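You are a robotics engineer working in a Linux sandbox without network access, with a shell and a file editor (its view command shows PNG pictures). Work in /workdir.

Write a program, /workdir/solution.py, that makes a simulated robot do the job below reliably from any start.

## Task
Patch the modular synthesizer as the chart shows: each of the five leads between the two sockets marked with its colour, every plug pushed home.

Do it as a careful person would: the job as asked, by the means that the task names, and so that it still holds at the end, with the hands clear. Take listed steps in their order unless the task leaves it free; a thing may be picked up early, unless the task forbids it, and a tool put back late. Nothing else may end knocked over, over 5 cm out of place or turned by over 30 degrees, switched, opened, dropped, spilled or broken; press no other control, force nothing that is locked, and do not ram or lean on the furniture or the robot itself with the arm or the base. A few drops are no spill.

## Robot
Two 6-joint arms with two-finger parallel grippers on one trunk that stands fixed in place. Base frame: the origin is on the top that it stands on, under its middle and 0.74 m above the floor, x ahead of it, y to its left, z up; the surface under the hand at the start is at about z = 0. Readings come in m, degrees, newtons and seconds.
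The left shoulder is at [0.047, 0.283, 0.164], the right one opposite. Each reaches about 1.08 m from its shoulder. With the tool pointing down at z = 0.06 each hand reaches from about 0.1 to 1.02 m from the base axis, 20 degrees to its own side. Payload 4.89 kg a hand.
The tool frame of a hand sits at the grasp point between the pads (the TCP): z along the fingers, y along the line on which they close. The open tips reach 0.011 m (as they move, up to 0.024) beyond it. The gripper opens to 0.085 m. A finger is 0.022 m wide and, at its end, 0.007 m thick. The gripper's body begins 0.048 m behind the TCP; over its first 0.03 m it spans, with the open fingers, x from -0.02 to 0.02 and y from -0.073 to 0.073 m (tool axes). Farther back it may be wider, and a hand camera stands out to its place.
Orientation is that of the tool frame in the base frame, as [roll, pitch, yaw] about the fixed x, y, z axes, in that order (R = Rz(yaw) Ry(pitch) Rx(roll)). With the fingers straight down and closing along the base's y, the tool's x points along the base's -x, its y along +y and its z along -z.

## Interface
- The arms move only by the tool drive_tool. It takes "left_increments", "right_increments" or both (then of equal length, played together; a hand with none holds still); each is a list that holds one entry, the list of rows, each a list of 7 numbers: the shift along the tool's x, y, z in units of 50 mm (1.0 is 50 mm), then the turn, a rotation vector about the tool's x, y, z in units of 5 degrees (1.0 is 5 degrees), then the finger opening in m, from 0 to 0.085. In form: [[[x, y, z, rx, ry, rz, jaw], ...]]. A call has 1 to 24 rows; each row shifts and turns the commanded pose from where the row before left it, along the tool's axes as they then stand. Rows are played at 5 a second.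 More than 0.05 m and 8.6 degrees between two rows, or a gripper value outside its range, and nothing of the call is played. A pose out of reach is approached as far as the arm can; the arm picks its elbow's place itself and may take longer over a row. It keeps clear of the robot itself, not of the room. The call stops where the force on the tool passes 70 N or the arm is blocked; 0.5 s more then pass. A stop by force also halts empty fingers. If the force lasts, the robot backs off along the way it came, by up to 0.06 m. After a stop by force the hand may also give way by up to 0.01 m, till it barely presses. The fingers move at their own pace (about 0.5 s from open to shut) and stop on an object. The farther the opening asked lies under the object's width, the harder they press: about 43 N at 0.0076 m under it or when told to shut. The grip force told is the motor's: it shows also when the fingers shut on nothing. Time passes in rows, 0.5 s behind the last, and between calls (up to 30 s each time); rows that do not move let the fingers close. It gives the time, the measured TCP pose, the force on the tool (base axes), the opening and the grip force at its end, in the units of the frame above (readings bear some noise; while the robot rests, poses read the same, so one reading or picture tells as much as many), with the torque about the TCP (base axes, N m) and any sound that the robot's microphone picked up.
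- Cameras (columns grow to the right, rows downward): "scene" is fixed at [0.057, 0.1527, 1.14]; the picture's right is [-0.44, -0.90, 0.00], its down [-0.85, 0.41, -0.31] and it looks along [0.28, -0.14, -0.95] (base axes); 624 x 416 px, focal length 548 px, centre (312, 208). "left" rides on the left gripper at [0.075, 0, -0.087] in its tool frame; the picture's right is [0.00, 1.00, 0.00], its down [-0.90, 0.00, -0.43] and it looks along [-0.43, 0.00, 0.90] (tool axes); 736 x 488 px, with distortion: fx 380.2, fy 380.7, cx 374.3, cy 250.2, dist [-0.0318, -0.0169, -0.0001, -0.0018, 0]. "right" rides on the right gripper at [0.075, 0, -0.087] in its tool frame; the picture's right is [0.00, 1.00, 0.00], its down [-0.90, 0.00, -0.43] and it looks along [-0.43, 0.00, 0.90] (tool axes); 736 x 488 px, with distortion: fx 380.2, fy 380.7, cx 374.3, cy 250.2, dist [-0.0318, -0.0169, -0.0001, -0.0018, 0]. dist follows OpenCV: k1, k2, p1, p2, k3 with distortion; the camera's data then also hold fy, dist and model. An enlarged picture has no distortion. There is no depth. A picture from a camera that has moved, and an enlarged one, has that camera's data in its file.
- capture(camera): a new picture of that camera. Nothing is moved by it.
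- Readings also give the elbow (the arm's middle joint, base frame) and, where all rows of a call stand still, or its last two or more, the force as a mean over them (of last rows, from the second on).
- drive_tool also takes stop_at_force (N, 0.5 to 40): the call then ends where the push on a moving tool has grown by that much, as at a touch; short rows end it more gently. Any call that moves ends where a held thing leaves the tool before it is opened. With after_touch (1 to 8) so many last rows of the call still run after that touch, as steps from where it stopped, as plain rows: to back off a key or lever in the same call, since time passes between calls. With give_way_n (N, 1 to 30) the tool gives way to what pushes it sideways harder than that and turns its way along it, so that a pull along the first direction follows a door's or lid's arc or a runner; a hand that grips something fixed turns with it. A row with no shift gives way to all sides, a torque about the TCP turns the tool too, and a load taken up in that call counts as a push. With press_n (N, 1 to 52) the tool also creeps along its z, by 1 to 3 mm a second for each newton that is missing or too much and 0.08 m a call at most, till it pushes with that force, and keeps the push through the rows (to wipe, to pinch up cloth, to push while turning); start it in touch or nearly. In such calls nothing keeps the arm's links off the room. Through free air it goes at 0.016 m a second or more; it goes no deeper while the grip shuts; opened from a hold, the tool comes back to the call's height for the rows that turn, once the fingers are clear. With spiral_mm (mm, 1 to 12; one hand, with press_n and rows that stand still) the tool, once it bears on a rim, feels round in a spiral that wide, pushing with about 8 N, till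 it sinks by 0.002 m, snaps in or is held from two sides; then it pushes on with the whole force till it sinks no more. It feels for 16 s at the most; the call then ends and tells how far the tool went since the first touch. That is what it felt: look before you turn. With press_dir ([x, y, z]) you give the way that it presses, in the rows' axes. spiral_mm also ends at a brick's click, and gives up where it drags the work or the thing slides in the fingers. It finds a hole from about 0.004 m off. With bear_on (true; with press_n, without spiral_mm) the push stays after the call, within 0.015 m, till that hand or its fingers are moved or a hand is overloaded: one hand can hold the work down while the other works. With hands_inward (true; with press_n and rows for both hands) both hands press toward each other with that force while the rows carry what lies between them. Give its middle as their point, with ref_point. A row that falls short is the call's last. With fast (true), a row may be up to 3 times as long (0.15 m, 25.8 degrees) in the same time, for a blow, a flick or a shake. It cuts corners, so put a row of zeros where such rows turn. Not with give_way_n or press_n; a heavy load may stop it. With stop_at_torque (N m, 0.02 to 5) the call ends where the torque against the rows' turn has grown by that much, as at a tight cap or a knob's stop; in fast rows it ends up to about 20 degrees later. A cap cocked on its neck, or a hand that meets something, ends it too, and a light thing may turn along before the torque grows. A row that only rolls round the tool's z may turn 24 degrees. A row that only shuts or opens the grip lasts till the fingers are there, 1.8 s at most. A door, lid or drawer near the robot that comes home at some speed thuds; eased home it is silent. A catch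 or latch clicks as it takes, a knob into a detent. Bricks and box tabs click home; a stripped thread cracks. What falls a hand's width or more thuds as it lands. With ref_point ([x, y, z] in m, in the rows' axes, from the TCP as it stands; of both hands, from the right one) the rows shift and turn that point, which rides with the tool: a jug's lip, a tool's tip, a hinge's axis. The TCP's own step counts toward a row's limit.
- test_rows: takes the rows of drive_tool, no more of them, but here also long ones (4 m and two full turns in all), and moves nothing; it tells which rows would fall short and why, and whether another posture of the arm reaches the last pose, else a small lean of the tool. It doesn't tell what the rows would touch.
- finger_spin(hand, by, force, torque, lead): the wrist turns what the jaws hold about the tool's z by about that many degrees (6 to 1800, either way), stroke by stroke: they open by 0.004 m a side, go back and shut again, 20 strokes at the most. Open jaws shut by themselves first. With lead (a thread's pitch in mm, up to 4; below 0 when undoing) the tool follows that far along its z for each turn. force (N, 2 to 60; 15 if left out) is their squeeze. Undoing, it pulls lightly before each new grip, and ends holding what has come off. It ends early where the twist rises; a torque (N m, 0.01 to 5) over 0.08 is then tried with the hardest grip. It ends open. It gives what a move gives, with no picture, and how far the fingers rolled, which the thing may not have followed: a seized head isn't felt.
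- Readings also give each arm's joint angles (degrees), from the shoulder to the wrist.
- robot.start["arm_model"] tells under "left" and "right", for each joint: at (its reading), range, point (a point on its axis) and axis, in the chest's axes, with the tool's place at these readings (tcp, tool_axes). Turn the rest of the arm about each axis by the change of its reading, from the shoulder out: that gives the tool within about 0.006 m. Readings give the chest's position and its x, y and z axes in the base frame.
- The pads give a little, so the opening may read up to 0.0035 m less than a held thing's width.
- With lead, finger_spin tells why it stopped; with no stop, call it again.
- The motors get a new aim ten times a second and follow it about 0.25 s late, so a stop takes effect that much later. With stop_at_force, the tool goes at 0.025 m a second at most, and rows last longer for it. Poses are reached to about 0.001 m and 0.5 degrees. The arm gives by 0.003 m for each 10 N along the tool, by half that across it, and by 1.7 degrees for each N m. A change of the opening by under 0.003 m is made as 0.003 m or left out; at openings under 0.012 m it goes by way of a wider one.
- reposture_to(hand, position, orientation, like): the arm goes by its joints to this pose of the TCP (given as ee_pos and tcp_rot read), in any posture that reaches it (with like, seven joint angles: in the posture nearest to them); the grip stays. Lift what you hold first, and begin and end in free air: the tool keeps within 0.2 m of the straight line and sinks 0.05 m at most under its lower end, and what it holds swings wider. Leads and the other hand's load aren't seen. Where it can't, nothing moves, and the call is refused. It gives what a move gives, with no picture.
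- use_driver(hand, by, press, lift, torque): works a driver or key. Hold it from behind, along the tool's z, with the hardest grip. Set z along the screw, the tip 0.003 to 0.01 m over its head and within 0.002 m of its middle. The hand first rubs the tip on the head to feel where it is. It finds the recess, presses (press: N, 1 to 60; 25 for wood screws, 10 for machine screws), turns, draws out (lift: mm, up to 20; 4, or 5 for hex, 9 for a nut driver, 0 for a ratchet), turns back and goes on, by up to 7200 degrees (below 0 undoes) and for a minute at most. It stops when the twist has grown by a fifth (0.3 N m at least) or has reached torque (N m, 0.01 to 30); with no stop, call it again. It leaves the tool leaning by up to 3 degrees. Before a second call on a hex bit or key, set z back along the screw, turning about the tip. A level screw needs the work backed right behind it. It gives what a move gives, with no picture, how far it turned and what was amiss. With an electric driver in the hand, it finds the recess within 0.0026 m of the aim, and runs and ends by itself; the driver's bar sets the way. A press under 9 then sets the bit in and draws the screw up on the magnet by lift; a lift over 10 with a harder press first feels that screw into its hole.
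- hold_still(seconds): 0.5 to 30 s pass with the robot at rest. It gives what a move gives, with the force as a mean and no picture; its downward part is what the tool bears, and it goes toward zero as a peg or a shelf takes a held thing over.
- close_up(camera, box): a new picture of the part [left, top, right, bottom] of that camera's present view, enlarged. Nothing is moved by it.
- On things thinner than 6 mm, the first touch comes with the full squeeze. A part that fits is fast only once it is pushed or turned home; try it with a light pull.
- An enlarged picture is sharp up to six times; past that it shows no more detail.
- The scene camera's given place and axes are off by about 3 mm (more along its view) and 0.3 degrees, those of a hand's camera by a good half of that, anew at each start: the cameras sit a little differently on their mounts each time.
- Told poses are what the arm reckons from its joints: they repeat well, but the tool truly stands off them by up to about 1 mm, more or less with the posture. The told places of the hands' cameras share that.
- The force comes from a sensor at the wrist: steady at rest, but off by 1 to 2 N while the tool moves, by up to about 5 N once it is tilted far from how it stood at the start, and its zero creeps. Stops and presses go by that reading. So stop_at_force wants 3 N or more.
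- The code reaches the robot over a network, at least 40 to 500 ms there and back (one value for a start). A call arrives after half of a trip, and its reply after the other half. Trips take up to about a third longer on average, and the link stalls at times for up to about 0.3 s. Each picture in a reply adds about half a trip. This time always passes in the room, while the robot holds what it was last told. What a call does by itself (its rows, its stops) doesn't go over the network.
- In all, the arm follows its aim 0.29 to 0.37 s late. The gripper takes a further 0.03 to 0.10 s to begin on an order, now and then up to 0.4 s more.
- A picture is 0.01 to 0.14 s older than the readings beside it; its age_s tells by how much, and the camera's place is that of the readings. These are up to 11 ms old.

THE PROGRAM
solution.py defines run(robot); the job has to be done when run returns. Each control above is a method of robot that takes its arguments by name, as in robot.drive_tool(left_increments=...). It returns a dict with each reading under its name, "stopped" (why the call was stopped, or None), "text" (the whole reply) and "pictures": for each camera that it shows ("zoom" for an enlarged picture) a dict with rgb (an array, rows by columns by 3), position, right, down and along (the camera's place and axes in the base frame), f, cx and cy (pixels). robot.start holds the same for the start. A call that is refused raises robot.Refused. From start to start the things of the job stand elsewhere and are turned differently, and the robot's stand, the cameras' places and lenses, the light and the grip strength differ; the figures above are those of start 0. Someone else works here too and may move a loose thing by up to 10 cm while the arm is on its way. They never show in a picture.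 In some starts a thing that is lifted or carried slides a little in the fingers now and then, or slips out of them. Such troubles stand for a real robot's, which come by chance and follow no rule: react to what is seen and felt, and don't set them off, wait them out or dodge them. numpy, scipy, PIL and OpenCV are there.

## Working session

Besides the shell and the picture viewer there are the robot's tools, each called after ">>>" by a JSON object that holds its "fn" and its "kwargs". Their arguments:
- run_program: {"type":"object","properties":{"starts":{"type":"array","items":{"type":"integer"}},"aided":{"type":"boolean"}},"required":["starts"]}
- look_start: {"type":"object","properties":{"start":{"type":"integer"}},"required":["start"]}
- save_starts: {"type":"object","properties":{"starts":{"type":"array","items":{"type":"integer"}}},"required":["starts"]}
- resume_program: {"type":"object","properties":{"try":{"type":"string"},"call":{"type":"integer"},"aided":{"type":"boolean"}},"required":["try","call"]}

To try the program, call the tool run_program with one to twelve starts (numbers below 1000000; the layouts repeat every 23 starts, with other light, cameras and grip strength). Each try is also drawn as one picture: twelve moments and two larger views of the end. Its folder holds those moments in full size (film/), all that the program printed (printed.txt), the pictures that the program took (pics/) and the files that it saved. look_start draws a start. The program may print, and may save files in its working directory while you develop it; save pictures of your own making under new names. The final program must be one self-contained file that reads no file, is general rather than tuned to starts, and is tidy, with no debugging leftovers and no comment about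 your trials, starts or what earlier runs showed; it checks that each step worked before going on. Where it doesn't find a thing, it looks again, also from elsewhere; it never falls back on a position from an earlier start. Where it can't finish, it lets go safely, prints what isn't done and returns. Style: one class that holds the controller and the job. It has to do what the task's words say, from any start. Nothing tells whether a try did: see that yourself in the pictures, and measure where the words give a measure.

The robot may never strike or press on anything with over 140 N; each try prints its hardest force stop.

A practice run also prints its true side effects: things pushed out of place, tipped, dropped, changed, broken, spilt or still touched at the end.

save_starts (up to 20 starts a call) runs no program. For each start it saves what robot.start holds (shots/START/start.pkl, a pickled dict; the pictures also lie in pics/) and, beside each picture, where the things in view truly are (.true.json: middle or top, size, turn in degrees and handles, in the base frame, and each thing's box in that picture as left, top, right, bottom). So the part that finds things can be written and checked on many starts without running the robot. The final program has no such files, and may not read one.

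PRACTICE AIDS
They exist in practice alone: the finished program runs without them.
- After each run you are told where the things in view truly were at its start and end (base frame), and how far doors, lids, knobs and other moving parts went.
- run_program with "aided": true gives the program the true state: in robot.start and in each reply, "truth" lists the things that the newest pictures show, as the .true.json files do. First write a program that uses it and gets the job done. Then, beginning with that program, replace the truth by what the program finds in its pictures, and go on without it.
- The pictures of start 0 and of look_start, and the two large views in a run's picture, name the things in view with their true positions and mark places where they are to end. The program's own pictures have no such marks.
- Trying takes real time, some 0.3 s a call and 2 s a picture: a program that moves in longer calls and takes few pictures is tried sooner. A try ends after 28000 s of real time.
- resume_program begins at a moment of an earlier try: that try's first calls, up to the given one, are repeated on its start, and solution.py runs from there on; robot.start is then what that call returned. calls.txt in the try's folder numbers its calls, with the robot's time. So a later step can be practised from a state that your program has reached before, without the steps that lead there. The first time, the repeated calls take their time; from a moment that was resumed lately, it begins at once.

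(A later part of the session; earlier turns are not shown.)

>>> {"fn": "run_program", "kwargs": {"starts": [153,150,159,160,38,61,84,35,45]}}

```text
start 153: the program ran to its end; ended at 4964 s after 2195 calls; force stops 0; side effects: none; picture: runs/055_start153/film.png
truly, at the start (base frame, m): red patch lead middle [0.193, 0.301, 0.003]; red patch plug middle [0.165, 0.174, 0.007], turned 31.0 degrees; red patch plug middle [0.213, 0.173, 0.007], turned 166.0 degrees; yellow patch lead middle [0.366, 0.359, 0.005]; blue patch lead middle [0.412, -0.454, 0.005]; blue patch plug middle [0.32, -0.364, 0.007], turned 32.0 degrees; blue patch plug middle [0.357, -0.335, 0.007], turned 45.0 degrees; green patch lead middle [0.454, 0.371, 0.005]; green patch plug middle [0.479, 0.246, 0.007], turned -161.0 degrees; green patch plug middle [0.525, 0.26, 0.007], turned 25.0 degrees; purple patch lead middle [0.435, -0.437, 0.005]; purple patch plug middle [0.431, -0.309, 0.007], turned -13.0 degrees; purple patch plug middle [0.478, -0.313, 0.007], turned 175.0 degrees; patch chart middle [0.629, -0.05, 0.133], turned -89.0 degrees
truly, at the end (base frame, m): red patch lead middle [0.427, 0.138, 0.094]; red patch plug middle [0.387, 0.133, 0.066], turned -111.0 degrees; red patch plug middle [0.387, 0.059, 0.066], turned -32.0 degrees; yellow patch lead middle [0.375, 0.005, 0.139]; yellow patch plug middle [0.337, 0.133, 0.066], turned 94.0 degrees; yellow patch plug middle [0.387, -0.089, 0.066], turned 34.0 degrees; blue patch lead middle [0.392, 0.092, 0.093]; blue patch plug middle [0.307, -0.088, 0.113], turned 128.0 degrees; blue patch plug middle [0.457, 0.207, 0.008], turned -139.0 degrees; green patch lead middle [0.356, -0.083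, 0.132]; green patch plug middle [0.287, -0.015, 0.066], turned 14.0 degrees; green patch plug middle [0.387, -0.163, 0.066], turned 84.0 degrees; purple patch lead middle [0.349, -0.056, 0.122]; purple patch plug middle [0.337, -0.163, 0.066], turned 91.0 degrees; purple patch plug middle [0.337, -0.089, 0.066], turned 174.0 degrees
Not patched: blue (no free way was found).
8

start 150: the program ran to its end; ended at 1542 s after 704 calls; force stops 0; side effects: none; picture: runs/055_start150/film.png
truly, at the start (base frame, m): red patch lead middle [0.217, 0.47, 0.003]; red patch plug middle [0.155, 0.356, 0.007], turned 15.0 degrees; red patch plug middle [0.201, 0.341, 0.007], turned 150.0 degrees; yellow patch lead middle [0.359, 0.451, 0.004]; yellow patch plug middle [0.306, 0.332, 0.007], turned 164.0 degrees; yellow patch plug middle [0.354, 0.321, 0.007], turned 167.0 degrees; blue patch lead middle [0.024, -0.216, 0.003]; blue patch plug middle [0.108, -0.117, 0.007], turned 168.0 degrees; green patch lead middle [0.431, 0.441, 0.004]; green patch plug middle [0.458, 0.315, 0.007], turned 21.0 degrees; green patch plug middle [0.502, 0.332, 0.007], turned 27.0 degrees; purple patch plug middle [0.32, -0.287, 0.007], turned -18.0 degrees; patch chart middle [0.578, 0.041, 0.133], turned -89.0 degrees
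truly, at the end (base frame, m): red patch lead middle [0.36, 0.185, 0.091]; red patch plug middle [0.337, 0.183, 0.066], turned 28.0 degrees; red patch plug middle [0.337, 0.109, 0.066], turned -85.0 degrees; yellow patch lead middle [0.288, 0.054, 0.107]; yellow patch plug middle [0.337, -0.039, 0.066], turned 125.0 degrees; yellow patch plug middle [0.287, 0.183, 0.066], turned -117.0 degrees; blue patch lead middle [0.348, 0.12, 0.136]; blue patch plug middle [0.287, 0.109, 0.066], turned -112.0 degrees; blue patch plug middle [0.337, 0.035, 0.066], turned -122.0 degrees; green patch lead middle [0.27, -0.085, 0.112]; green patch plug middle [0.337, -0.113, 0.066], turned 139.0 degrees; green patch plug middle [0.237, 0.035, 0.066], turned -99.0 degrees; purple patch lead middle [0.285, -0.137, 0.095]; purple patch plug middle [0.287, -0.039, 0.066], turned 140.0 degrees; purple patch plug middle [0.287, -0.113, 0.066], turned 129.0 degrees
10

start 159: the program ran to its end; ended at 1909 s after 813 calls; force stops 0; side effects: none; picture: runs/055_start159/film.png
truly, at the start (base frame, m): red patch lead middle [0.208, 0.253, 0.003]; red patch plug middle [0.136, 0.145, 0.007], turned 10.0 degrees; red patch plug middle [0.18, 0.126, 0.007], turned 145.0 degrees; yellow patch lead middle [0.323, 0.412, 0.003]; yellow patch plug middle [0.319, 0.282, 0.007], turned 28.0 degrees; yellow patch plug middle [0.367, 0.29, 0.007], turned -178.0 degrees; blue patch lead middle [0.373, -0.446, 0.004]; blue patch plug middle [0.349, -0.318, 0.007], turned -16.0 degrees; blue patch plug middle [0.397, -0.318, 0.007], turned 46.0 degrees; green patch lead middle [0.414, 0.365, 0.003]; green patch plug middle [0.419, 0.236, 0.007], turned 142.0 degrees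; green patch plug middle [0.466, 0.247, 0.007], turned 159.0 degrees; purple patch lead middle [0.422, -0.4, 0.004]; purple patch plug middle [0.446, -0.273, 0.007], turned 161.0 degrees; purple patch plug middle [0.49, -0.289, 0.007], turned 158.0 degrees; patch chart middle [0.626, -0.025, 0.133], turned -89.0 degrees
truly, at the end (base frame, m): red patch lead middle [0.433, 0.141, 0.113]; red patch plug middle [0.387, 0.133, 0.066], turned 26.0 degrees; red patch plug middle [0.387, 0.059, 0.066], turned -136.0 degrees; yellow patch lead middle [0.368, 0.005, 0.106]; yellow patch plug middle [0.337, 0.133, 0.066], turned 92.0 degrees; yellow patch plug middle [0.387, -0.089, 0.066], turned 87.0 degrees; blue patch lead middle [0.372, 0.086, 0.127]; blue patch plug middle [0.337, 0.059, 0.066], turned 124.0 degrees; blue patch plug middle [0.387, -0.015, 0.066], turned -149.0 degrees; green patch lead middle [0.306, -0.131, 0.1]; green patch plug middle [0.287, -0.015, 0.066], turned 25.0 degrees; green patch plug middle [0.387, -0.163, 0.066], turned 75.0 degrees; purple patch lead middle [0.379, -0.169, 0.096]; purple patch plug middle [0.337, -0.163, 0.066], turned 115.0 degrees; purple patch plug middle [0.337, -0.089, 0.066], turned -2.0 degrees
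10

start 160: the program ran to its end; ended at 1741 s after 817 calls; force stops 0; side effects: none; picture: runs/055_start160/film.png
truly, at the start (base frame, m): red patch lead middle [0.299, 0.459, 0.005]; yellow patch lead middle [0.359, 0.466, 0.005]; yellow patch plug middle [0.326, 0.341, 0.007], turned 162.0 degrees; yellow patch plug middle [0.372, 0.35, 0.009], turned -11.0 degrees; blue patch lead middle [0.281, -0.367, 0.003]; green patch lead middle [0.455, 0.432, 0.003]; green patch plug middle [0.437, 0.304, 0.007], turned 131.0 degrees; green patch plug middle [0.485, 0.306, 0.007], turned 148.0 degrees; purple patch lead middle [0.466, -0.394, 0.003]; purple patch plug middle [0.413, -0.275, 0.007], turned -9.0 degrees; purple patch plug middle [0.46, -0.264, 0.007], turned -4.0 degrees; patch chart middle [0.579, 0.035, 0.133], turned -90.0 degrees
truly, at the end (base frame, m): red patch lead middle [0.326, 0.205, 0.097]; red patch plug middle [0.337, 0.109, 0.066], turned 163.0 degrees; red patch plug middle [0.337, 0.183, 0.066], turned -133.0 degrees; yellow patch lead middle [0.272, 0.046, 0.117]; yellow patch plug middle [0.287, 0.183, 0.066], turned -13.0 degrees; yellow patch plug middle [0.337, -0.039, 0.066], turned -91.0 degrees; blue patch lead middle [0.337, 0.126, 0.141]; blue patch plug middle [0.287, 0.109, 0.066], turned -111.0 degrees; blue patch plug middle [0.337, 0.035, 0.066], turned -84.0 degrees; green patch lead middle [0.263, -0.088, 0.102]; green patch plug middle [0.337, -0.113, 0.066], turned 131.0 degrees; green patch plug middle [0.237, 0.035, 0.066], turned -164.0 degrees; purple patch lead middle [0.348, -0.101, 0.092]; purple patch plug middle [0.287, -0.039, 0.066], turned -175.0 degrees; purple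 patch plug middle [0.287, -0.113, 0.066], turned 138.0 degrees
10

start 38: the program ran to its end; ended at 1578 s after 706 calls; force stops 0; side effects: none; picture: runs/055_start38/film.png
truly, at the start (base frame, m): red patch lead middle [0.193, 0.301, 0.003]; red patch plug middle [0.165, 0.174, 0.007], turned 31.0 degrees; red patch plug middle [0.213, 0.173, 0.007], turned 166.0 degrees; yellow patch lead middle [0.366, 0.359, 0.005]; yellow patch plug middle [0.297, 0.242, 0.007], turned 156.0 degrees; yellow patch plug middle [0.344, 0.238, 0.007], turned 158.0 degrees; blue patch lead middle [0.412, -0.454, 0.005]; blue patch plug middle [0.32, -0.365, 0.007], turned 32.0 degrees; blue patch plug middle [0.357, -0.335, 0.007], turned 44.0 degrees; green patch lead middle [0.454, 0.371, 0.005]; green patch plug middle [0.479, 0.246, 0.007], turned -161.0 degrees; green patch plug middle [0.525, 0.26, 0.007], turned 25.0 degrees; purple patch lead middle [0.435, -0.437, 0.005]; purple patch plug middle [0.431, -0.309, 0.007], turned -13.0 degrees; purple patch plug middle [0.478, -0.313, 0.007], turned 175.0 degrees; patch chart middle [0.629, -0.051, 0.133], turned -89.0 degrees
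truly, at the end (base frame, m): red patch lead middle [0.434, 0.139, 0.129]; red patch plug middle [0.387, 0.133, 0.066], turned -119.0 degrees; red patch plug middle [0.387, 0.059, 0.066], turned -44.0 degrees; yellow patch lead middle [0.389, 0.025, 0.147]; yellow patch plug middle [0.337, 0.133, 0.066], turned -28.0 degrees; yellow patch plug middle [0.387, -0.089, 0.066], turned 63.0 degrees; blue patch lead middle [0.411, 0.029, 0.118]; blue patch plug middle [0.387, -0.015, 0.066], turned 12.0 degrees; blue patch plug middle [0.337, 0.059, 0.066], turned -161.0 degrees; green patch lead middle [0.307, -0.117, 0.146]; green patch plug middle [0.287, -0.015, 0.066], turned 19.0 degrees; green patch plug middle [0.387, -0.163, 0.066], turned 80.0 degrees; purple patch lead middle [0.321, -0.168, 0.175]; purple patch plug middle [0.337, -0.163, 0.066], turned 91.0 degrees; purple patch plug middle [0.337, -0.089, 0.066], turned 71.0 degrees
10

start 61: the program ran to its end; ended at 2542 s after 1122 calls; force stops 0; side effects: none; picture: runs/055_start61/film.png
truly, at the start (base frame, m): red patch lead middle [0.193, 0.301, 0.003]; red patch plug middle [0.165, 0.174, 0.007], turned 31.0 degrees; red patch plug middle [0.213, 0.173, 0.007], turned 166.0 degrees; yellow patch lead middle [0.366, 0.359, 0.005]; yellow patch plug middle [0.344, 0.238, 0.007], turned 158.0 degrees; blue patch lead middle [0.412, -0.454, 0.005]; blue patch plug middle [0.32, -0.364, 0.007], turned 32.0 degrees; blue patch plug middle [0.357, -0.335, 0.007], turned 45.0 degrees; green patch lead middle [0.454, 0.371, 0.005]; green patch plug middle [0.479, 0.246, 0.007], turned -161.0 degrees; green patch plug middle [0.525, 0.26, 0.007], turned 25.0 degrees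; purple patch lead middle [0.435, -0.437, 0.005]; purple patch plug middle [0.431, -0.309, 0.007], turned -13.0 degrees; purple patch plug middle [0.478, -0.313, 0.007], turned 175.0 degrees; patch chart middle [0.629, -0.05, 0.133], turned -89.0 degrees
truly, at the end (base frame, m): red patch lead middle [0.435, 0.139, 0.129]; red patch plug middle [0.387, 0.133, 0.066], turned -121.0 degrees; red patch plug middle [0.387, 0.059, 0.066], turned -16.0 degrees; yellow patch lead middle [0.388, 0.03, 0.128]; yellow patch plug middle [0.337, 0.133, 0.066], turned -2.0 degrees; yellow patch plug middle [0.387, -0.089, 0.066], turned -58.0 degrees; blue patch lead middle [0.322, 0.034, 0.104]; blue patch plug middle [0.337, 0.059, 0.066], turned 137.0 degrees; blue patch plug middle [0.387, -0.015, 0.066], turned 24.0 degrees; green patch lead middle [0.331, -0.111, 0.105]; green patch plug middle [0.387, -0.163, 0.066], turned 122.0 degrees; green patch plug middle [0.287, -0.015, 0.066], turned -83.0 degrees; purple patch lead middle [0.333, -0.149, 0.173]; purple patch plug middle [0.337, -0.163, 0.066], turned 92.0 degrees; purple patch plug middle [0.337, -0.089, 0.066], turned 81.0 degrees
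10

start 84: the program ran to its end; ended at 5265 s after 2069 calls; force stops 0; side effects: none; picture: runs/055_start84/film.png
truly, at the start (base frame, m): red patch lead middle [0.193, 0.301, 0.003]; red patch plug middle [0.165, 0.174, 0.007], turned 31.0 degrees; red patch plug middle [0.213, 0.173, 0.007], turned 166.0 degrees; yellow patch lead middle [0.366, 0.359, 0.005]; yellow patch plug middle [0.297, 0.243, 0.007], turned 156.0 degrees; yellow patch plug middle [0.344, 0.238, 0.007], turned 158.0 degrees; blue patch lead middle [0.412, -0.454, 0.005]; blue patch plug middle [0.32, -0.364, 0.007], turned 32.0 degrees; blue patch plug middle [0.357, -0.335, 0.007], turned 45.0 degrees; green patch lead middle [0.454, 0.371, 0.005]; green patch plug middle [0.479, 0.246, 0.007], turned -161.0 degrees; green patch plug middle [0.525, 0.26, 0.007], turned 25.0 degrees; purple patch lead middle [0.435, -0.437, 0.005]; purple patch plug middle [0.431, -0.309, 0.007], turned -13.0 degrees; purple patch plug middle [0.478, -0.313, 0.007], turned 175.0 degrees; patch chart middle [0.629, -0.05, 0.133], turned -89.0 degrees
truly, at the end (base frame, m): red patch lead middle [0.433, 0.139, 0.111]; red patch plug middle [0.387, 0.133, 0.066], turned -110.0 degrees; red patch plug middle [0.387, 0.059, 0.066], turned -61.0 degrees; yellow patch lead middle [0.355, 0.016, 0.106]; yellow patch plug middle [0.387, -0.089, 0.066], turned -106.0 degrees; yellow patch plug middle [0.337, 0.133, 0.066], turned -19.0 degrees; blue patch lead middle [0.349, -0.292, 0.043]; blue patch plug middle [0.396, -0.358, 0.007], turned 158.0 degrees; blue patch plug middle [0.306, -0.166, 0.071], turned 171.0 degrees; green patch lead middle [0.333, -0.094, 0.104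]; green patch plug middle [0.387, -0.163, 0.066], turned 120.0 degrees; green patch plug middle [0.287, -0.015, 0.066], turned -90.0 degrees; purple patch lead middle [0.302, -0.169, 0.117]; purple patch plug middle [0.337, -0.163, 0.066], turned 92.0 degrees; purple patch plug middle [0.337, -0.089, 0.066], turned 8.0 degrees
Not patched: blue (a move met with resistance).
8

start 35: the program ran to its end; ended at 1547 s after 711 calls; force stops 0; side effects: none; picture: runs/055_start35/film.png
truly, at the start (base frame, m): red patch lead middle [0.217, 0.47, 0.003]; red patch plug middle [0.155, 0.356, 0.007], turned 15.0 degrees; red patch plug middle [0.201, 0.341, 0.007], turned 150.0 degrees; yellow patch lead middle [0.359, 0.451, 0.004]; yellow patch plug middle [0.306, 0.332, 0.007], turned 164.0 degrees; yellow patch plug middle [0.354, 0.321, 0.007], turned 167.0 degrees; blue patch lead middle [0.024, -0.216, 0.003]; blue patch plug middle [0.067, -0.093, 0.007], turned -40.0 degrees; blue patch plug middle [0.108, -0.117, 0.007], turned 168.0 degrees; green patch lead middle [0.431, 0.441, 0.004]; green patch plug middle [0.458, 0.315, 0.007], turned 21.0 degrees; green patch plug middle [0.502, 0.332, 0.007], turned 27.0 degrees; purple patch lead middle [0.295, -0.414, 0.003]; purple patch plug middle [0.272, -0.286, 0.007], turned -23.0 degrees; purple patch plug middle [0.32, -0.287, 0.007], turned -18.0 degrees; patch chart middle [0.578, 0.041, 0.133], turned -89.0 degrees
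truly, at the end (base frame, m): red patch lead middle [0.37, 0.185, 0.092]; red patch plug middle [0.337, 0.183, 0.066], turned 45.0 degrees; red patch plug middle [0.337, 0.109, 0.066], turned -86.0 degrees; yellow patch lead middle [0.314, 0.061, 0.105]; yellow patch plug middle [0.287, 0.183, 0.066], turned 121.0 degrees; yellow patch plug middle [0.337, -0.039, 0.066], turned 78.0 degrees; blue patch lead middle [0.347, 0.12, 0.136]; blue patch plug middle [0.287, 0.109, 0.066], turned -110.0 degrees; blue patch plug middle [0.337, 0.035, 0.066], turned -121.0 degrees; green patch lead middle [0.271, -0.084, 0.108]; green patch plug middle [0.337, -0.113, 0.066], turned 137.0 degrees; green patch plug middle [0.237, 0.035, 0.066], turned -93.0 degrees; purple patch lead middle [0.287, -0.137, 0.095]; purple patch plug middle [0.287, -0.039, 0.066], turned 135.0 degrees; purple patch plug middle [0.287, -0.113, 0.066], turned 132.0 degrees
10

start 45: the program ran to its end; ended at 1765 s after 764 calls; force stops 0; side effects: none; picture: runs/055_start45/film.png
truly, at the start (base frame, m): red patch lead middle [0.299, 0.459, 0.005]; yellow patch lead middle [0.359, 0.466, 0.005]; yellow patch plug middle [0.326, 0.341, 0.007], turned 162.0 degrees; yellow patch plug middle [0.372, 0.35, 0.009], turned -11.0 degrees; blue patch lead middle [0.281, -0.367, 0.003]; blue patch plug middle [0.275, -0.238, 0.007], turned -18.0 degrees; blue patch plug middle [0.323, -0.244, 0.007], turned -170.0 degrees; green patch lead middle [0.455, 0.432, 0.003]; green patch plug middle [0.437, 0.304, 0.007], turned 131.0 degrees; green patch plug middle [0.485, 0.306, 0.007], turned 148.0 degrees; purple patch lead middle [0.466, -0.394, 0.003]; purple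 patch plug middle [0.413, -0.275, 0.007], turned -9.0 degrees; purple patch plug middle [0.46, -0.264, 0.007], turned -4.0 degrees; patch chart middle [0.579, 0.035, 0.133], turned -90.0 degrees
truly, at the end (base frame, m): red patch lead middle [0.387, 0.187, 0.117]; red patch plug middle [0.337, 0.109, 0.066], turned 157.0 degrees; red patch plug middle [0.337, 0.183, 0.066], turned -167.0 degrees; yellow patch lead middle [0.317, 0.064, 0.11]; yellow patch plug middle [0.337, -0.039, 0.066], turned -45.0 degrees; yellow patch plug middle [0.287, 0.183, 0.066], turned -78.0 degrees; blue patch lead middle [0.34, 0.125, 0.138]; blue patch plug middle [0.337, 0.035, 0.066], turned -32.0 degrees; blue patch plug middle [0.287, 0.109, 0.066], turned -101.0 degrees; green patch lead middle [0.265, -0.085, 0.098]; green patch plug middle [0.337, -0.113, 0.066], turned 124.0 degrees; green patch plug middle [0.237, 0.035, 0.066], turned -121.0 degrees; purple patch lead middle [0.294, -0.136, 0.096]; purple patch plug middle [0.287, -0.039, 0.066], turned -156.0 degrees; purple patch plug middle [0.287, -0.113, 0.066], turned 142.0 degrees
10
```

```bash
cd /workdir; for s in 153 84 61 38; do echo "== $s"; grep -E "SETBACK|PICK|TUG|UNPLUG|LAY|PUT|HOME|SNAP" runs/055_start$s/log.txt | sed 's/array//g; s/  */ /g' | cut -c1-95 | awk '{k=$2 $3 $4 $5 $6; if (k==p) {n++} else {if(n) print "   (+" n " same)"; n=0; print}; p=k}' | head -75; done
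```

```text
== 153
 98.9 PICK right red [163.26 139.65 7. ] [-0.04 -1. -0. ]
 143.9 LAY 0.132 12 [0.5 0.87 0. ] 1.000
 206.0 PICK left red [548.15 355.41 7. ] [ 0.69 0.73 -0. ]
 344.1 PICK left purple [ 436.97 -276.29 7. ] [0.22 0.98 0. ]
 408.5 LAY 0.264 0 [ 0.17 -0.98 0. ] -1.000
 515.5 PICK right purple [ 466.49 -378.79 7. ] [ 0.31 -0.95 0. ]
 731.9 SETBACK the purple plug did not go home
 731.9 PUT DOWN left
 782.3 PICK right purple [ 326.57 -368.01 7. ] [-0.77 -0.64 -0. ]
 912.4 PICK left green [535.98 228.69 7. ] [ 0.37 -0.93 0. ]
1011.8 LAY 0.004 1 [-0.17 -0.98 0. ] -1.000
1125.3 PICK right green [ 371.99 -413.24 7. ] [-0.37 -0.93 0. ]
1268.5 PICK right blue [ 121.9 -153.1 7. ] [-0.99 0.11 0. ]
1342.8 SETBACK a move met with resistance
1342.8 PUT DOWN left
1372.5 SETBACK a move met with resistance
1372.5 PUT DOWN left
1377.0 SETBACK a move met with resistance
1377.0 PUT DOWN left
1382.8 SETBACK a move met with resistance
1422.3 PICK left blue [428.95 231.02 2.49] [-0.13 0.59 -0.8 ]
1445.5 SETBACK no free way was found
1445.5 PUT DOWN left
1473.4 SETBACK a move met with resistance
1478.6 PUT DOWN left
1485.8 SETBACK a plug has slipped from the fingers
1504.0 PICK left yellow [348.68 273.83 7. ] [-0.83 0.56 0. ]
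1605.4 LAY 0.318 4 [-0.34 -0.94 0. ] -1.000
1686.1 PICK right yellow [ 326.58 -374.67 7. ] [ 0.04 -1. -0. ]
1829.6 PICK left blue [402.98 246.94 0.69] [-0.18 0.61 -0.77]
1897.8 SETBACK a move met with resistance
1897.8 PUT DOWN right
1941.0 PICK left blue [386.18 288.8 0.97] [-0.19 0.78 -0.6 ]
2005.6 SETBACK a move met with resistance
2005.6 PUT DOWN right
2011.2 SETBACK a move met with resistance
2011.2 PUT DOWN right
2059.1 PICK left blue [480.63 264.83 1.05] [-0.2 0.79 -0.58]
2116.5 SETBACK a move met with resistance
2116.5 PUT DOWN right
2122.3 SETBACK a move met with resistance
2122.3 PUT DOWN right
2128.6 SETBACK a move met with resistance
2128.6 PUT DOWN right
2140.3 SETBACK a move met with resistance
2201.5 PICK right blue [411.37 275.21 -0.53] [ 0.01 0.7 -0.71]
2223.5 SETBACK no free way was found
2223.5 PUT DOWN right
2285.8 PICK left blue [452.18 272.14 1.2 ] [ 0.22 0.79 -0.57]
2347.2 SETBACK a move met with resistance
2347.2 PUT DOWN right
2353.4 SETBACK a move met with resistance
2353.4 PUT DOWN right
2362.1 SETBACK a move met with resistance
2362.1 PUT DOWN right
2369.8 SETBACK a move met with resistance
2414.9 PICK left blue [369.97 282.79 1.21] [ 0.15 0.71 -0.69]
2479.8 SETBACK a move met with resistance
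2479.8 PUT DOWN right
2485.7 SETBACK a move met with resistance
2485.7 PUT DOWN right
2493.8 SETBACK a move met with resistance
2493.8 PUT DOWN right
2499.6 SETBACK a move met with resistance
2542.8 PICK left blue [353.9 288.68 1.53] [-0.03 0.71 -0.7 ]
2585.1 SETBACK the blue plug lies awkwardly in the left hand
2592.7 PUT DOWN left
2628.4 PICK left blue [340.16 302.44 7. ] [-0.05 1. -0. ]
2652.1 SETBACK the fingers did not close on the blue pin
2676.1 PICK left blue [339.17 302.47 2.13] [-0.08 0.95 -0.29]
2747.9 SETBACK a move met with resistance
2747.9 PUT DOWN right
2757.6 SETBACK a move met with resistance
2757.6 PUT DOWN right
2771.9 SETBACK a move met with resistance
== 84
 102.7 PICK right red [163.49 139.94 7. ] [-0.03 -1. 0. ]
 151.1 LAY 0.130 12 [0.5 0.87 0. ] 1.000
 234.4 UNPLUG 12
 246.7 LAY 0.275 12 [0.34 0.94 0. ] 1.000
 313.0 PICK left red [532.12 360.93 7. ] [ 0.88 0.48 -0. ]
 456.4 PICK left purple [ 437.74 -275.9 7. ] [0.21 0.98 0. ]
 522.8 LAY 0.264 1 [ 0.17 -0.98 0. ] -1.000
 608.5 PICK right purple [ 527.21 -330.1 7. ] [ 0.74 -0.67 0. ]
 758.0 PICK left green [491.66 214.49 7. ] [ 0.37 -0.93 0. ]
 867.5 LAY 0.017 2 [ 0.64 -0.77 0. ] 1.000
 979.0 PICK right green [ 560.48 -386.46 7. ] [ 0.42 -0.91 -0. ]
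1127.4 PICK right blue [ 251.34 -298.19 2.02] [-0.73 -0.59 -0.35]
1150.6 SETBACK no free way was found
1150.6 PUT DOWN right
1205.2 PICK right blue [ 237.01 -252.83 7. ] [-0.92 -0.39 -0. ]
1299.9 SETBACK a move met with resistance
1299.9 PUT DOWN left
1304.7 SETBACK a move met with resistance
1304.7 PUT DOWN left
1310.3 SETBACK a move met with resistance
1310.3 PUT DOWN left
1315.8 SETBACK a move met with resistance
1407.0 PICK right blue [209.69 -53.13 7. ] [ 0.61 -0.79 0. ]
1498.8 SETBACK a move met with resistance
1498.8 PUT DOWN left
1558.8 PICK left blue [447.3 285.13 7. ] [ 0.82 0.57 -0. ]
1644.8 SETBACK a move met with resistance
1644.8 PUT DOWN right
1658.9 SETBACK a move met with resistance
1658.9 PUT DOWN right
1728.4 SETBACK the yellow plug is no longer where it was seen
1770.6 PICK left yellow [322.41 264.04 7. ] [-0.91 0.41 0. ]
1885.2 LAY 0.599 4 [-0.17 -0.98 0. ] 1.000
1965.5 PICK right yellow [ 350.16 -385.28 7. ] [-0.04 -1. -0. ]
2116.8 SETBACK the blue plug is no longer where it was seen
2168.1 PICK right blue [ 412.44 -337.18 7. ] [ 0.88 -0.47 -0. ]
2264.6 SETBACK a move met with resistance
2264.6 PUT DOWN left
2323.2 PICK right blue [ 393.81 -358.5 7. ] [ 0.04 -1. -0. ]
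2397.5 SETBACK a move met with resistance
2397.5 PUT DOWN left
2441.3 PICK right blue [ 417.23 -398.52 7. ] [-0.36 -0.93 0. ]
2503.8 SETBACK a move met with resistance
2503.8 PUT DOWN left
2548.1 PICK right blue [ 435.78 -321.23 7. ] [ 0.86 0.5 -0. ]
2583.1 SETBACK the fingers did not close on the blue pin
2602.2 PICK right blue [ 354.11 -382.55 7. ] [-0.73 -0.69 -0. ]
2678.6 SETBACK a move met with resistance
2678.6 PUT DOWN left
2694.1 SETBACK a move met with resistance
2694.1 PUT DOWN left
2734.1 PICK right blue [ 453.09 -302.21 7. ] [ 0.72 0.7 -0. ]
2767.5 SETBACK the fingers did not close on the blue pin
2788.3 PICK right blue [ 452.81 -302.01 7. ] [0.71 0.7 0. ]
2813.6 SETBACK the fingers did not close on the blue pin
2839.8 PICK right blue [ 452.2 -302.46 7. ] [0.71 0.7 0. ]
2864.6 SETBACK the fingers did not close on the blue pin
2888.1 PICK right blue [ 453.27 -301.88 7. ] [ 0.71 0.7 -0. ]
2911.7 SETBACK the fingers did not close on the blue pin
2939.7 PICK right blue [ 388.04 -380.23 7. ] [-0.56 -0.83 -0. ]
3010.3 SETBACK a move met with resistance
3010.3 PUT DOWN left
3018.6 SETBACK a move met with resistance
3018.6 PUT DOWN left
3066.8 PICK right blue [ 261.14 -372.92 7. ] [-0.99 -0.17 -0. ]
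3137.8 SETBACK a move met with resistance
3137.8 PUT DOWN left
3150.0 SETBACK a move met with resistance
3150.0 PUT DOWN left
3179.5 SETBACK a move met with resistance
3179.5 PUT DOWN left
3225.7 PICK right blue [ 392.73 -371.05 7. ] [-0.22 -0.97 0. ]
3293.9 SETBACK a move met with resistance
3293.9 PUT DOWN left
3341.7 PICK right blue [ 383.43 -392.17 7. ] [-0.38 -0.92 -0. ]
== 61
 89.6 PICK right red [163.94 140.23 7. ] [-0.03 -1. -0. ]
 130.2 LAY 0.126 12 [0.5 0.87 0. ] 1.000
 186.1 PICK left red [547.33 358.18 7. ] [ 0.71 0.7 -0. ]
 315.6 PICK left purple [ 438.33 -275.33 7. ] [0.21 0.98 0. ]
 376.1 LAY 0.266 0 [ 0.17 -0.98 0. ] -1.000
 445.2 PICK right purple [ 469.85 -375.82 7. ] [ 0.32 -0.95 0. ]
 574.7 PICK left green [491.37 214.36 7. ] [ 0.37 -0.93 0. ]
 672.8 LAY 0.037 1 [ 0.64 -0.77 0. ] 1.000
 740.4 PICK right green [ 561.94 -377.59 7. ] [ 0.41 -0.91 -0. ]
 876.6 PICK right blue [ 256.15 -282.68 0.24] [ 0.03 -0.92 -0.4 ]
 899.4 SETBACK no free way was found
 899.4 PUT DOWN right
 953.0 PICK right blue [ 314.2 -334.98 10.26] [ 0. -0.99 -0.17]
1016.5 SETBACK a move met with resistance
1016.5 PUT DOWN left
1067.1 PICK right blue [ 337.95 -345.34 7. ] [-0.97 -0.22 -0. ]
1126.0 SETBACK a move met with resistance
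1126.0 PUT DOWN left
1160.1 PICK right blue [ 305.27 -361.99 7. ] [-0.97 -0.26 -0. ]
1228.8 SETBACK a move met with resistance
1228.8 PUT DOWN left
1298.7 PICK right yellow [332.35 280.56 7. ] [-0.79 0.61 -0. ]
1391.6 LAY 0.300 11 [0.5 0.87 0. ] 1.000
1458.9 PICK left yellow [463.61 374.5 7. ] [ 0.39 0.92 -0. ]
1581.4 PICK right blue [ 310.18 -377.48 7. ] [-0.7 -0.71 0. ]
1641.6 SETBACK a move met with resistance
1641.6 PUT DOWN left
1690.6 PICK right blue [ 429.68 -343.83 7. ] [-0.29 -0.96 0. ]
1758.2 SETBACK a move met with resistance
1758.2 PUT DOWN left
1800.5 PICK right blue [ 311.78 -399.83 7. ] [-0.86 -0.5 -0. ]
1865.1 SETBACK a move met with resistance
1865.1 PUT DOWN left
1907.0 PICK right blue [ 411.2 -383.53 7. ] [-0.46 -0.89 0. ]
1969.0 SETBACK a move met with resistance
1969.0 PUT DOWN left
2012.6 PICK right blue [ 373.81 -427.1 7. ] [-0.73 -0.68 -0. ]
2088.3 SETBACK a move met with resistance
2088.3 PUT DOWN left
2135.0 PICK right blue [ 481. -446.58 7. ] [-0.35 -0.94 0. ]
2195.9 SETBACK a move met with resistance
2195.9 PUT DOWN left
2233.0 PICK right blue [ 426.71 -437.04 7. ] [-0.8 -0.6 -0. ]
2322.9 LAY 0.002 8 [0.34 0.94 0. ] -1.000
2393.5 PICK left blue [398.49 306.59 7. ] [0.61 0.79 0. ]
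== 38
 93.8 PICK right red [164.16 140.87 7. ] [-0.04 -1. -0. ]
 136.0 LAY 0.117 12 [0.5 0.87 0. ] 1.000
 193.8 PICK left red [542.6 359.97 7. ] [ 0.65 0.76 -0. ]
 322.3 PICK left purple [ 438.7 -275.57 7. ] [0.21 0.98 0. ]
 383.5 LAY 0.264 1 [ 0.17 -0.98 0. ] -1.000
 489.9 PICK right purple [ 498.3 -258.97 7. ] [0.97 0.24 0. ]
 642.2 PICK left green [537.94 229.67 7. ] [ 0.41 -0.91 0. ]
 738.2 LAY 0.004 2 [-0.17 -0.98 0. ] -1.000
 810.5 PICK right green [ 371.38 -409.19 7. ] [-0.36 -0.93 0. ]
 941.6 PICK right blue [ 296.78 -333.55 3.72] [-0.65 -0.73 -0.21]
1026.8 LAY 0.151 8 [0.64 0.77 0. ] -1.000
1104.4 PICK left blue [499.65 260.19 7. ] [0.21 0.98 0. ]
1250.7 PICK left yellow [348.29 271.88 7. ] [-0.85 0.52 0. ]
1340.1 LAY 0.000 4 [-0.34 -0.94 0. ] -1.000
1414.9 PICK right yellow [ 337.37 -339.9 7. ] [-0.54 -0.84 -0. ]
```

```bash
cd /workdir; grep -o 'self.log("[^"]*"' src/*.py | sed 's/.*log("//; s/"//' | tr '\n' '|'; echo; ls runs/055_start153/s*.jpg | sed 's/.*\///' | tr '\n' ' '; echo; ls runs/055_start84/s*.jpg | sed 's/.*\///' | tr '\n' ' '
```

```text
STOP|SNAG|SHORT|  at|  jaw|panel|dots|  cand|patch|loose|  down|PICK|grip|still|TUG|tugged|meeting|HANDOVER|seen|hold|LAY|SWING|   slide|probe|SWEEP|pushed|INSERT|SNAG|standing|SEIZE|UNPLUG|PUT DOWN|SEARCH|choices|order|INSPECT|SETBACK|
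s0190.jpg s0499.jpg s0731.jpg s1109.jpg s1338.jpg s1342.jpg s1370.jpg s1372.jpg s1375.jpg s1377.jpg s1380.jpg s1382.jpg s1407.jpg s1445.jpg s1470.jpg s1473.jpg s1485.jpg s1670.jpg s1893.jpg s1897.jpg s2002.jpg s2005.jpg s2008.jpg s2011.jpg s2113.jpg s2116.jpg s2119.jpg s2122.jpg s2125.jpg s2128.jpg s2136.jpg s2140.jpg s2168.jpg s2223.jpg s2344.jpg s2347.jpg s2350.jpg s2353.jpg s2358.jpg s2362.jpg s2365.jpg s2369.jpg s2392.jpg s2475.jpg s2479.jpg s2483.jpg s2485.jpg s2490.jpg s2493.jpg s2496.jpg s2499.jpg s2521.jpg s2585.jpg s2652.jpg s2743.jpg s2747.jpg s2753.jpg s2757.jpg s2767.jpg s2771.jpg s2774.jpg s2776.jpg s2804.jpg s2841.jpg s2855.jpg s2858.jpg s2917.jpg s2942.jpg s2946.jpg s2950.jpg s2958.jpg s2961.jpg s3068.jpg s3071.jpg s3148.jpg s3152.jpg s3223.jpg s3227.jpg s3233.jpg s3236.jpg s3239.jpg s3242.jpg s3297.jpg s3310.jpg s3314.jpg s3415.jpg s3418.jpg s3423.jpg s3426.jpg s3431.jpg s3435.jpg s3438.jpg s3441.jpg s3465.jpg s3537.jpg s3539.jpg s3541.jpg s3543.jpg s3547.jpg s3551.jpg s3554.jpg s3555.jpg s3580.jpg s3615.jpg s3724.jpg s3728.jpg s3736.jpg s3741.jpg s3745.jpg s3747.jpg s3764.jpg s3767.jpg s3785.jpg s3821.jpg s3839.jpg s3841.jpg s3950.jpg s3954.jpg s3963.jpg s3966.jpg s3972.jpg s3976.jpg s3980.jpg s3983.jpg s4011.jpg s4064.jpg s4068.jpg s4172.jpg s4176.jpg s4182.jpg s4185.jpg s4188.jpg s4190.jpg s4192.jpg s4194.jpg s4223.jpg s4257.jpg s4279.jpg s4282.jpg s4287.jpg s4296.jpg s4299.jpg s4304.jpg s4309.jpg s4342.jpg s4423.jpg s4426.jpg s4431.jpg s4434.jpg s4436.jpg s4438.jpg s4441.jpg s4443.jpg s4469.jpg s4559.jpg s4562.jpg s4570.jpg s4574.jpg s4578.jpg s4580.jpg s4591.jpg s4596.jpg s4627.jpg s4705.jpg s4707.jpg s4710.jpg s4713.jpg s4716.jpg s4717.jpg s4720.jpg s4722.jpg s4748.jpg s4779.jpg s4809.jpg s4840.jpg s4873.jpg s4897.jpg s4928.jpg s4955.jpg s4963.jpg 
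s0200.jpg s0296.jpg s0590.jpg s0964.jpg s1150.jpg s1297.jpg s1299.jpg s1302.jpg s1304.jpg s1307.jpg s1310.jpg s1313.jpg s1315.jpg s1363.jpg s1381.jpg s1494.jpg s1498.jpg s1639.jpg s1644.jpg s1654.jpg s1658.jpg s1728.jpg s1746.jpg s1948.jpg s2116.jpg s2132.jpg s2149.jpg s2259.jpg s2264.jpg s2393.jpg s2397.jpg s2500.jpg s2503.jpg s2583.jpg s2673.jpg s2678.jpg s2689.jpg s2694.jpg s2767.jpg s2813.jpg s2864.jpg s2911.jpg s3005.jpg s3010.jpg s3014.jpg s3018.jpg s3135.jpg s3137.jpg s3145.jpg s3150.jpg s3176.jpg s3179.jpg s3289.jpg s3293.jpg s3350.jpg s3441.jpg s3445.jpg s3563.jpg s3565.jpg s3673.jpg s3675.jpg s3784.jpg s3788.jpg s3799.jpg s3804.jpg s3807.jpg s3810.jpg s3927.jpg s3932.jpg s3938.jpg s3942.jpg s3946.jpg s3950.jpg s4074.jpg s4079.jpg s4156.jpg s4243.jpg s4247.jpg s4381.jpg s4386.jpg s4497.jpg s4500.jpg s4622.jpg s4626.jpg s4741.jpg s4743.jpg s4746.jpg s4749.jpg s4855.jpg s4859.jpg s4967.jpg s4971.jpg s5041.jpg s5078.jpg s5189.jpg s5194.jpg s5200.jpg s5205.jpg s5210.jpg s5214.jpg s5219.jpg s5222.jpg s5264.jpg 
```

```bash
cd /workdir; ls; ls runs | tail -30; wc -l src/*; cat src/7_job.py
```

```text
dev
log.txt
pics
runs
shots
solution.py
src
start0
053_start140
053_start141
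053_start142
053_start143
053_start144
053_start145
053_start146
053_start147
053_start148
054_start149
054_start150
054_start151
054_start152
054_start153
054_start154
054_start155
054_start156
054_start157
054_start158
054_start159
054_start160
055_start150
055_start153
055_start159
055_start160
055_start35
055_start38
055_start45
055_start61
055_start84
   138 src/0_head.py
    27 src/1_init.py
   131 src/2_arms.py
   258 src/3_motion.py
   416 src/4_pictures.py
   111 src/5_looking.py
   588 src/6_hands.py
   197 src/7_job.py
     3 src/9_run.py
  1869 total
    # ------------------------------------------------------------------ the job

    def search(self, colour):
        """Look for a loose plug: first where its lead was laid out, then over the whole table."""
        middle = level(self.case.middle)
        spots = [level(self.sockets[index]) + 0.22 * self.trails[index]
                 for index in self.patch[colour] if index in self.filled]
        around = ((0, 0.3, 0), (0, 0.05, 0.07), (-0.17, 0.15, 0), (0.15, 0.3, 0), (0.12, 0.05, 0), (0, 0.5, 0))
        spots += [middle + [x, sign * y, z] for x, y, z in around for sign in (1, -1)]
        for spot in spots:
            hand = self.hand_for(spot)
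            self.park(OTHER[hand])
            self.scene()  #D
            self.note_plugs(self.stereo(hand, spot, SIDE[hand] * LEFT, 0.3))
            self.log("SEARCH", spot * 1000, [(p.tip * 1000, p.axis) for p in self.loose[colour]])  #D
            if self.loose[colour]:
                return
            if not self.missing(colour):
                break
        raise RuntimeError(f"no loose {colour} plug was found")

    def choose_pick(self, colour, hands):
        """The best (hand, plug) among the loose plugs of a colour, or None."""
        choices = []
        for hand, plug in itertools.product(hands, self.loose[colour]):
            other = OTHER[hand]
            option = next(self.grip_options(hand, plug, self.pin_grips(plug), {other: self.parked(other)}), None)
            if not option:
                continue
            cost = option.cost - 3 * SIDE[hand] * plug.tip[1]
            if self.anchor(colour) is None:
                landing = next(self.landings(other, colour, self.curl(colour, plug)), Record(cost=2))
                cost += 2 * landing.cost + 2.5 * SIDE[hand] * plug.tip[1]
            choices.append((cost, hand, plug))
        self.log("choices", [(round(c, 2), h, (p.tip * 1000).round()) for c, h, p in choices])  #D
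        return self.ranked(choices)[0][1:] if choices else None

    def look_closely(self, colour):
        """Find a loose plug of the colour and measure it from near by; gives the hand that has looked."""
        if not self.loose[colour]:
            self.search(colour)
        plug = self.loose[colour][0]
        hand, plug = self.choose_pick(colour, HANDS) or (self.hand_for(plug.tip), plug)
        self.park(OTHER[hand])
        for turn, slant in ((0, 0), (1.5, 0.55), (-1.5, 0.55)):
            views = self.stereo(hand, point_on(plug, BARREL_MIDDLE), spin(UP, turn) @ plug.axis, 0.19, slant)
            self.loose[colour] = []
            self.note_plugs(views)
            if self.loose[colour]:
                return hand
        raise RuntimeError(f"the {colour} plug is no longer where it was seen")

    def fetch(self, colour):
        """Get a plug of the colour into a hand; a lead whose loose plugs are out of reach is moved first."""
        for _ in range(3):
            hand = self.look_closely(colour)
            choice = self.choose_pick(colour, [hand])
            if choice:
                return self.pick(hand, colour, choice[1])
            if self.choose_pick(colour, HANDS):
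                continue
            if self.anchor(colour) is not None:
                return self.unplug(next(index for index in self.patch[colour] if index in self.filled))
            self.tug(colour, self.loose[colour][self.random.integers(len(self.loose[colour]))])
        raise RuntimeError(f"no {colour} plug can be gripped")

    def next_lead(self):
        """The lead to go on with: one that is begun, else the one that is the least in the others' way."""
        options = []
        for colour in HUES:
            if self.unfinished(colour):
                begun = self.anchor(colour) is not None
                costs = [] if begun else [option[0] for curl in (1, -1) for option in self.trail_options(colour, curl)]
                options.append((min(costs, default=2) - 4 * begun + 3 * (self.failures[colour] // 4), colour))
        self.log("order", [(round(c, 2), n) for c, n in options])  #D
        return min(options)[1] if options else None

    def patch_one(self, colour):
        """Bring one plug of a lead into its socket."""
        fast = [index for index in self.patch[colour] if index in self.filled]
        fast.sort(key=lambda index: index not in self.proud)
        if fast and self.setbacks % 4 == 3:
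            self.unplug(fast[0])
        elif fast and fast[0] in self.proud:
            self.press(fast[0])
            return
        else:
            self.fetch(colour)
        for hand in HANDS:
            if self.held[hand] and self.held[hand].by_pin:
                self.hand_over(hand)
        hand = next(hand for hand in HANDS if self.held[hand])
        self.park(OTHER[hand])
        self.insert(hand, *(self.lay_out(hand) if self.anchor(colour) is None else self.bring_over(hand)))

    def inspect(self):
        """Look the patch over from several sides, and note the plugs that have come out or stand proud."""
        readings = {index: [] for index in self.filled}
        for bearing, index in itertools.product((0.9, 1.5, 0.4, 2.0, 0, 1.2), sorted(readings)):
            if index not in readings or bearing in [seen_from for seen_from, _ in readings[index]]:
                continue
            hand = self.hand_for(self.sockets[index] + 0.02 * LEFT)
            self.park(OTHER[hand])
            poses = []
            for yaw, lean, distance in itertools.product((0, 0.25, -0.25, 0.5), (0.25, 0.1), (0.31, 0.35, 0.39)):
                side = spin(UP, -SIDE[hand] * (bearing + yaw)) @ -AHEAD
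                axes = frame(-UP * np.cos(lean) - side * np.sin(lean), side)
                poses.append((abs(yaw) - 2 * lean + 4 * distance,
                              self.sockets[index] - axes @ (CAMERA + distance * unit([-0.3, 0, 0.9])), axes))
            self.travel(self.reachable(hand, poses, JAW_OPEN), {hand: JAW_OPEN})
            view = self.snap(hand)
            rings = self.on_plane(view, self.find_rings(view, self.sockets[0][2]), self.sockets[0])
            for other in sorted(readings):
                sight = view.eye - self.sockets[other]
                if other != index and (norm(sight) > 0.42 or unit(sight)[2] > 0.93):
                    continue
                proud = self.standing(other, view)
                readings[other].append((bearing, proud))
                heights = [height for _, height in readings[other] if height is not None]
                if proud is None and np.any(norm(rings - self.sockets[other]) < 0.003):
                    self.loose[self.filled.pop(other)] = []
                elif len(heights) > 1 and min(heights[-2:]) > (0.004 if other in self.pressed else 0.002):
                    self.proud[other] = np.median(heights)
                elif proud is None or abs(proud) > 0.002:
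                    continue
                del readings[other]
        self.log("INSPECT", list(readings), self.proud, len(self.filled))  #D

    def recover(self):
        """After a setback, get the hands free and clear."""
        for hand in HANDS:
            if self.lost(hand):
                self.loose[self.held[hand].colour], self.held[hand] = [], None
            height = self.state(hand).place[2]
            if height < (0.12 if self.held[hand] else 0.28):
                self.withdraw(hand, (0.08 if self.held[hand] else 0.3 - height) * UP)
        for hand in sorted(HANDS, key=lambda hand: bool(self.held[hand])):
            if self.held[hand]:
                self.put_down(hand)
            self.park(hand)

    def attempt(self, step, *arguments):
        try:
            step(*arguments)
            return True
        except (RuntimeError, self.robot.Refused) as setback:
            self.log("SETBACK", setback)  #D
            self.scene()  #D
            self.setbacks, self.trouble = self.setbacks + 1, str(setback)
            return False

    def let_go(self, hand):
        """Lower a plug that cannot be laid down as far as it goes, and open the fingers."""
        for _ in range(12):
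            lower = self.shifted(self.state(hand), -0.03 * UP)
            free = lower and self.clearance({hand: lower}, roomy=True) >= MARGIN
            if not free or self.play([{hand: lower}], stop_at_force=SNAG):
                break
        self.loose[self.held[hand].colour], self.held[hand] = [], None
        self.set_jaw(hand, 0.04)

    def get_clear(self):
        """Get the hands free and clear, if need be by letting a plug go; tells whether they are."""
        if any(self.attempt(self.recover) for _ in range(3)):
            return True
        for hand in HANDS:
            if self.held[hand]:
                self.attempt(self.let_go, hand)
        return any(self.attempt(self.recover) for _ in range(3))

    def work(self):
        """Patch lead after lead; tells whether the hands end clear. With a hand that is caught the job stops."""
        for _ in range(ROUNDS):
            colour = self.next_lead()
            if not colour:
                self.attempt(self.inspect)
                colour = self.next_lead()
            if not colour:
                break
            if self.attempt(self.patch_one, colour):
                self.setbacks = 0
                continue
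            self.failures[colour] += 1
            if not self.get_clear():
                return False
        return self.get_clear()

    def run(self):
        surveyed = any(self.attempt(self.survey) for _ in range(3))
        clear = self.work() if surveyed else self.get_clear()
        self.scene()  #D
        undone = [colour for colour in HUES if not self.patch or self.unfinished(colour)]
        if undone:
            print(f"Not patched: {', '.join(undone)} ({self.trouble}).")
        if not clear:
            print(f"The hands are not clear ({self.trouble}).")
```

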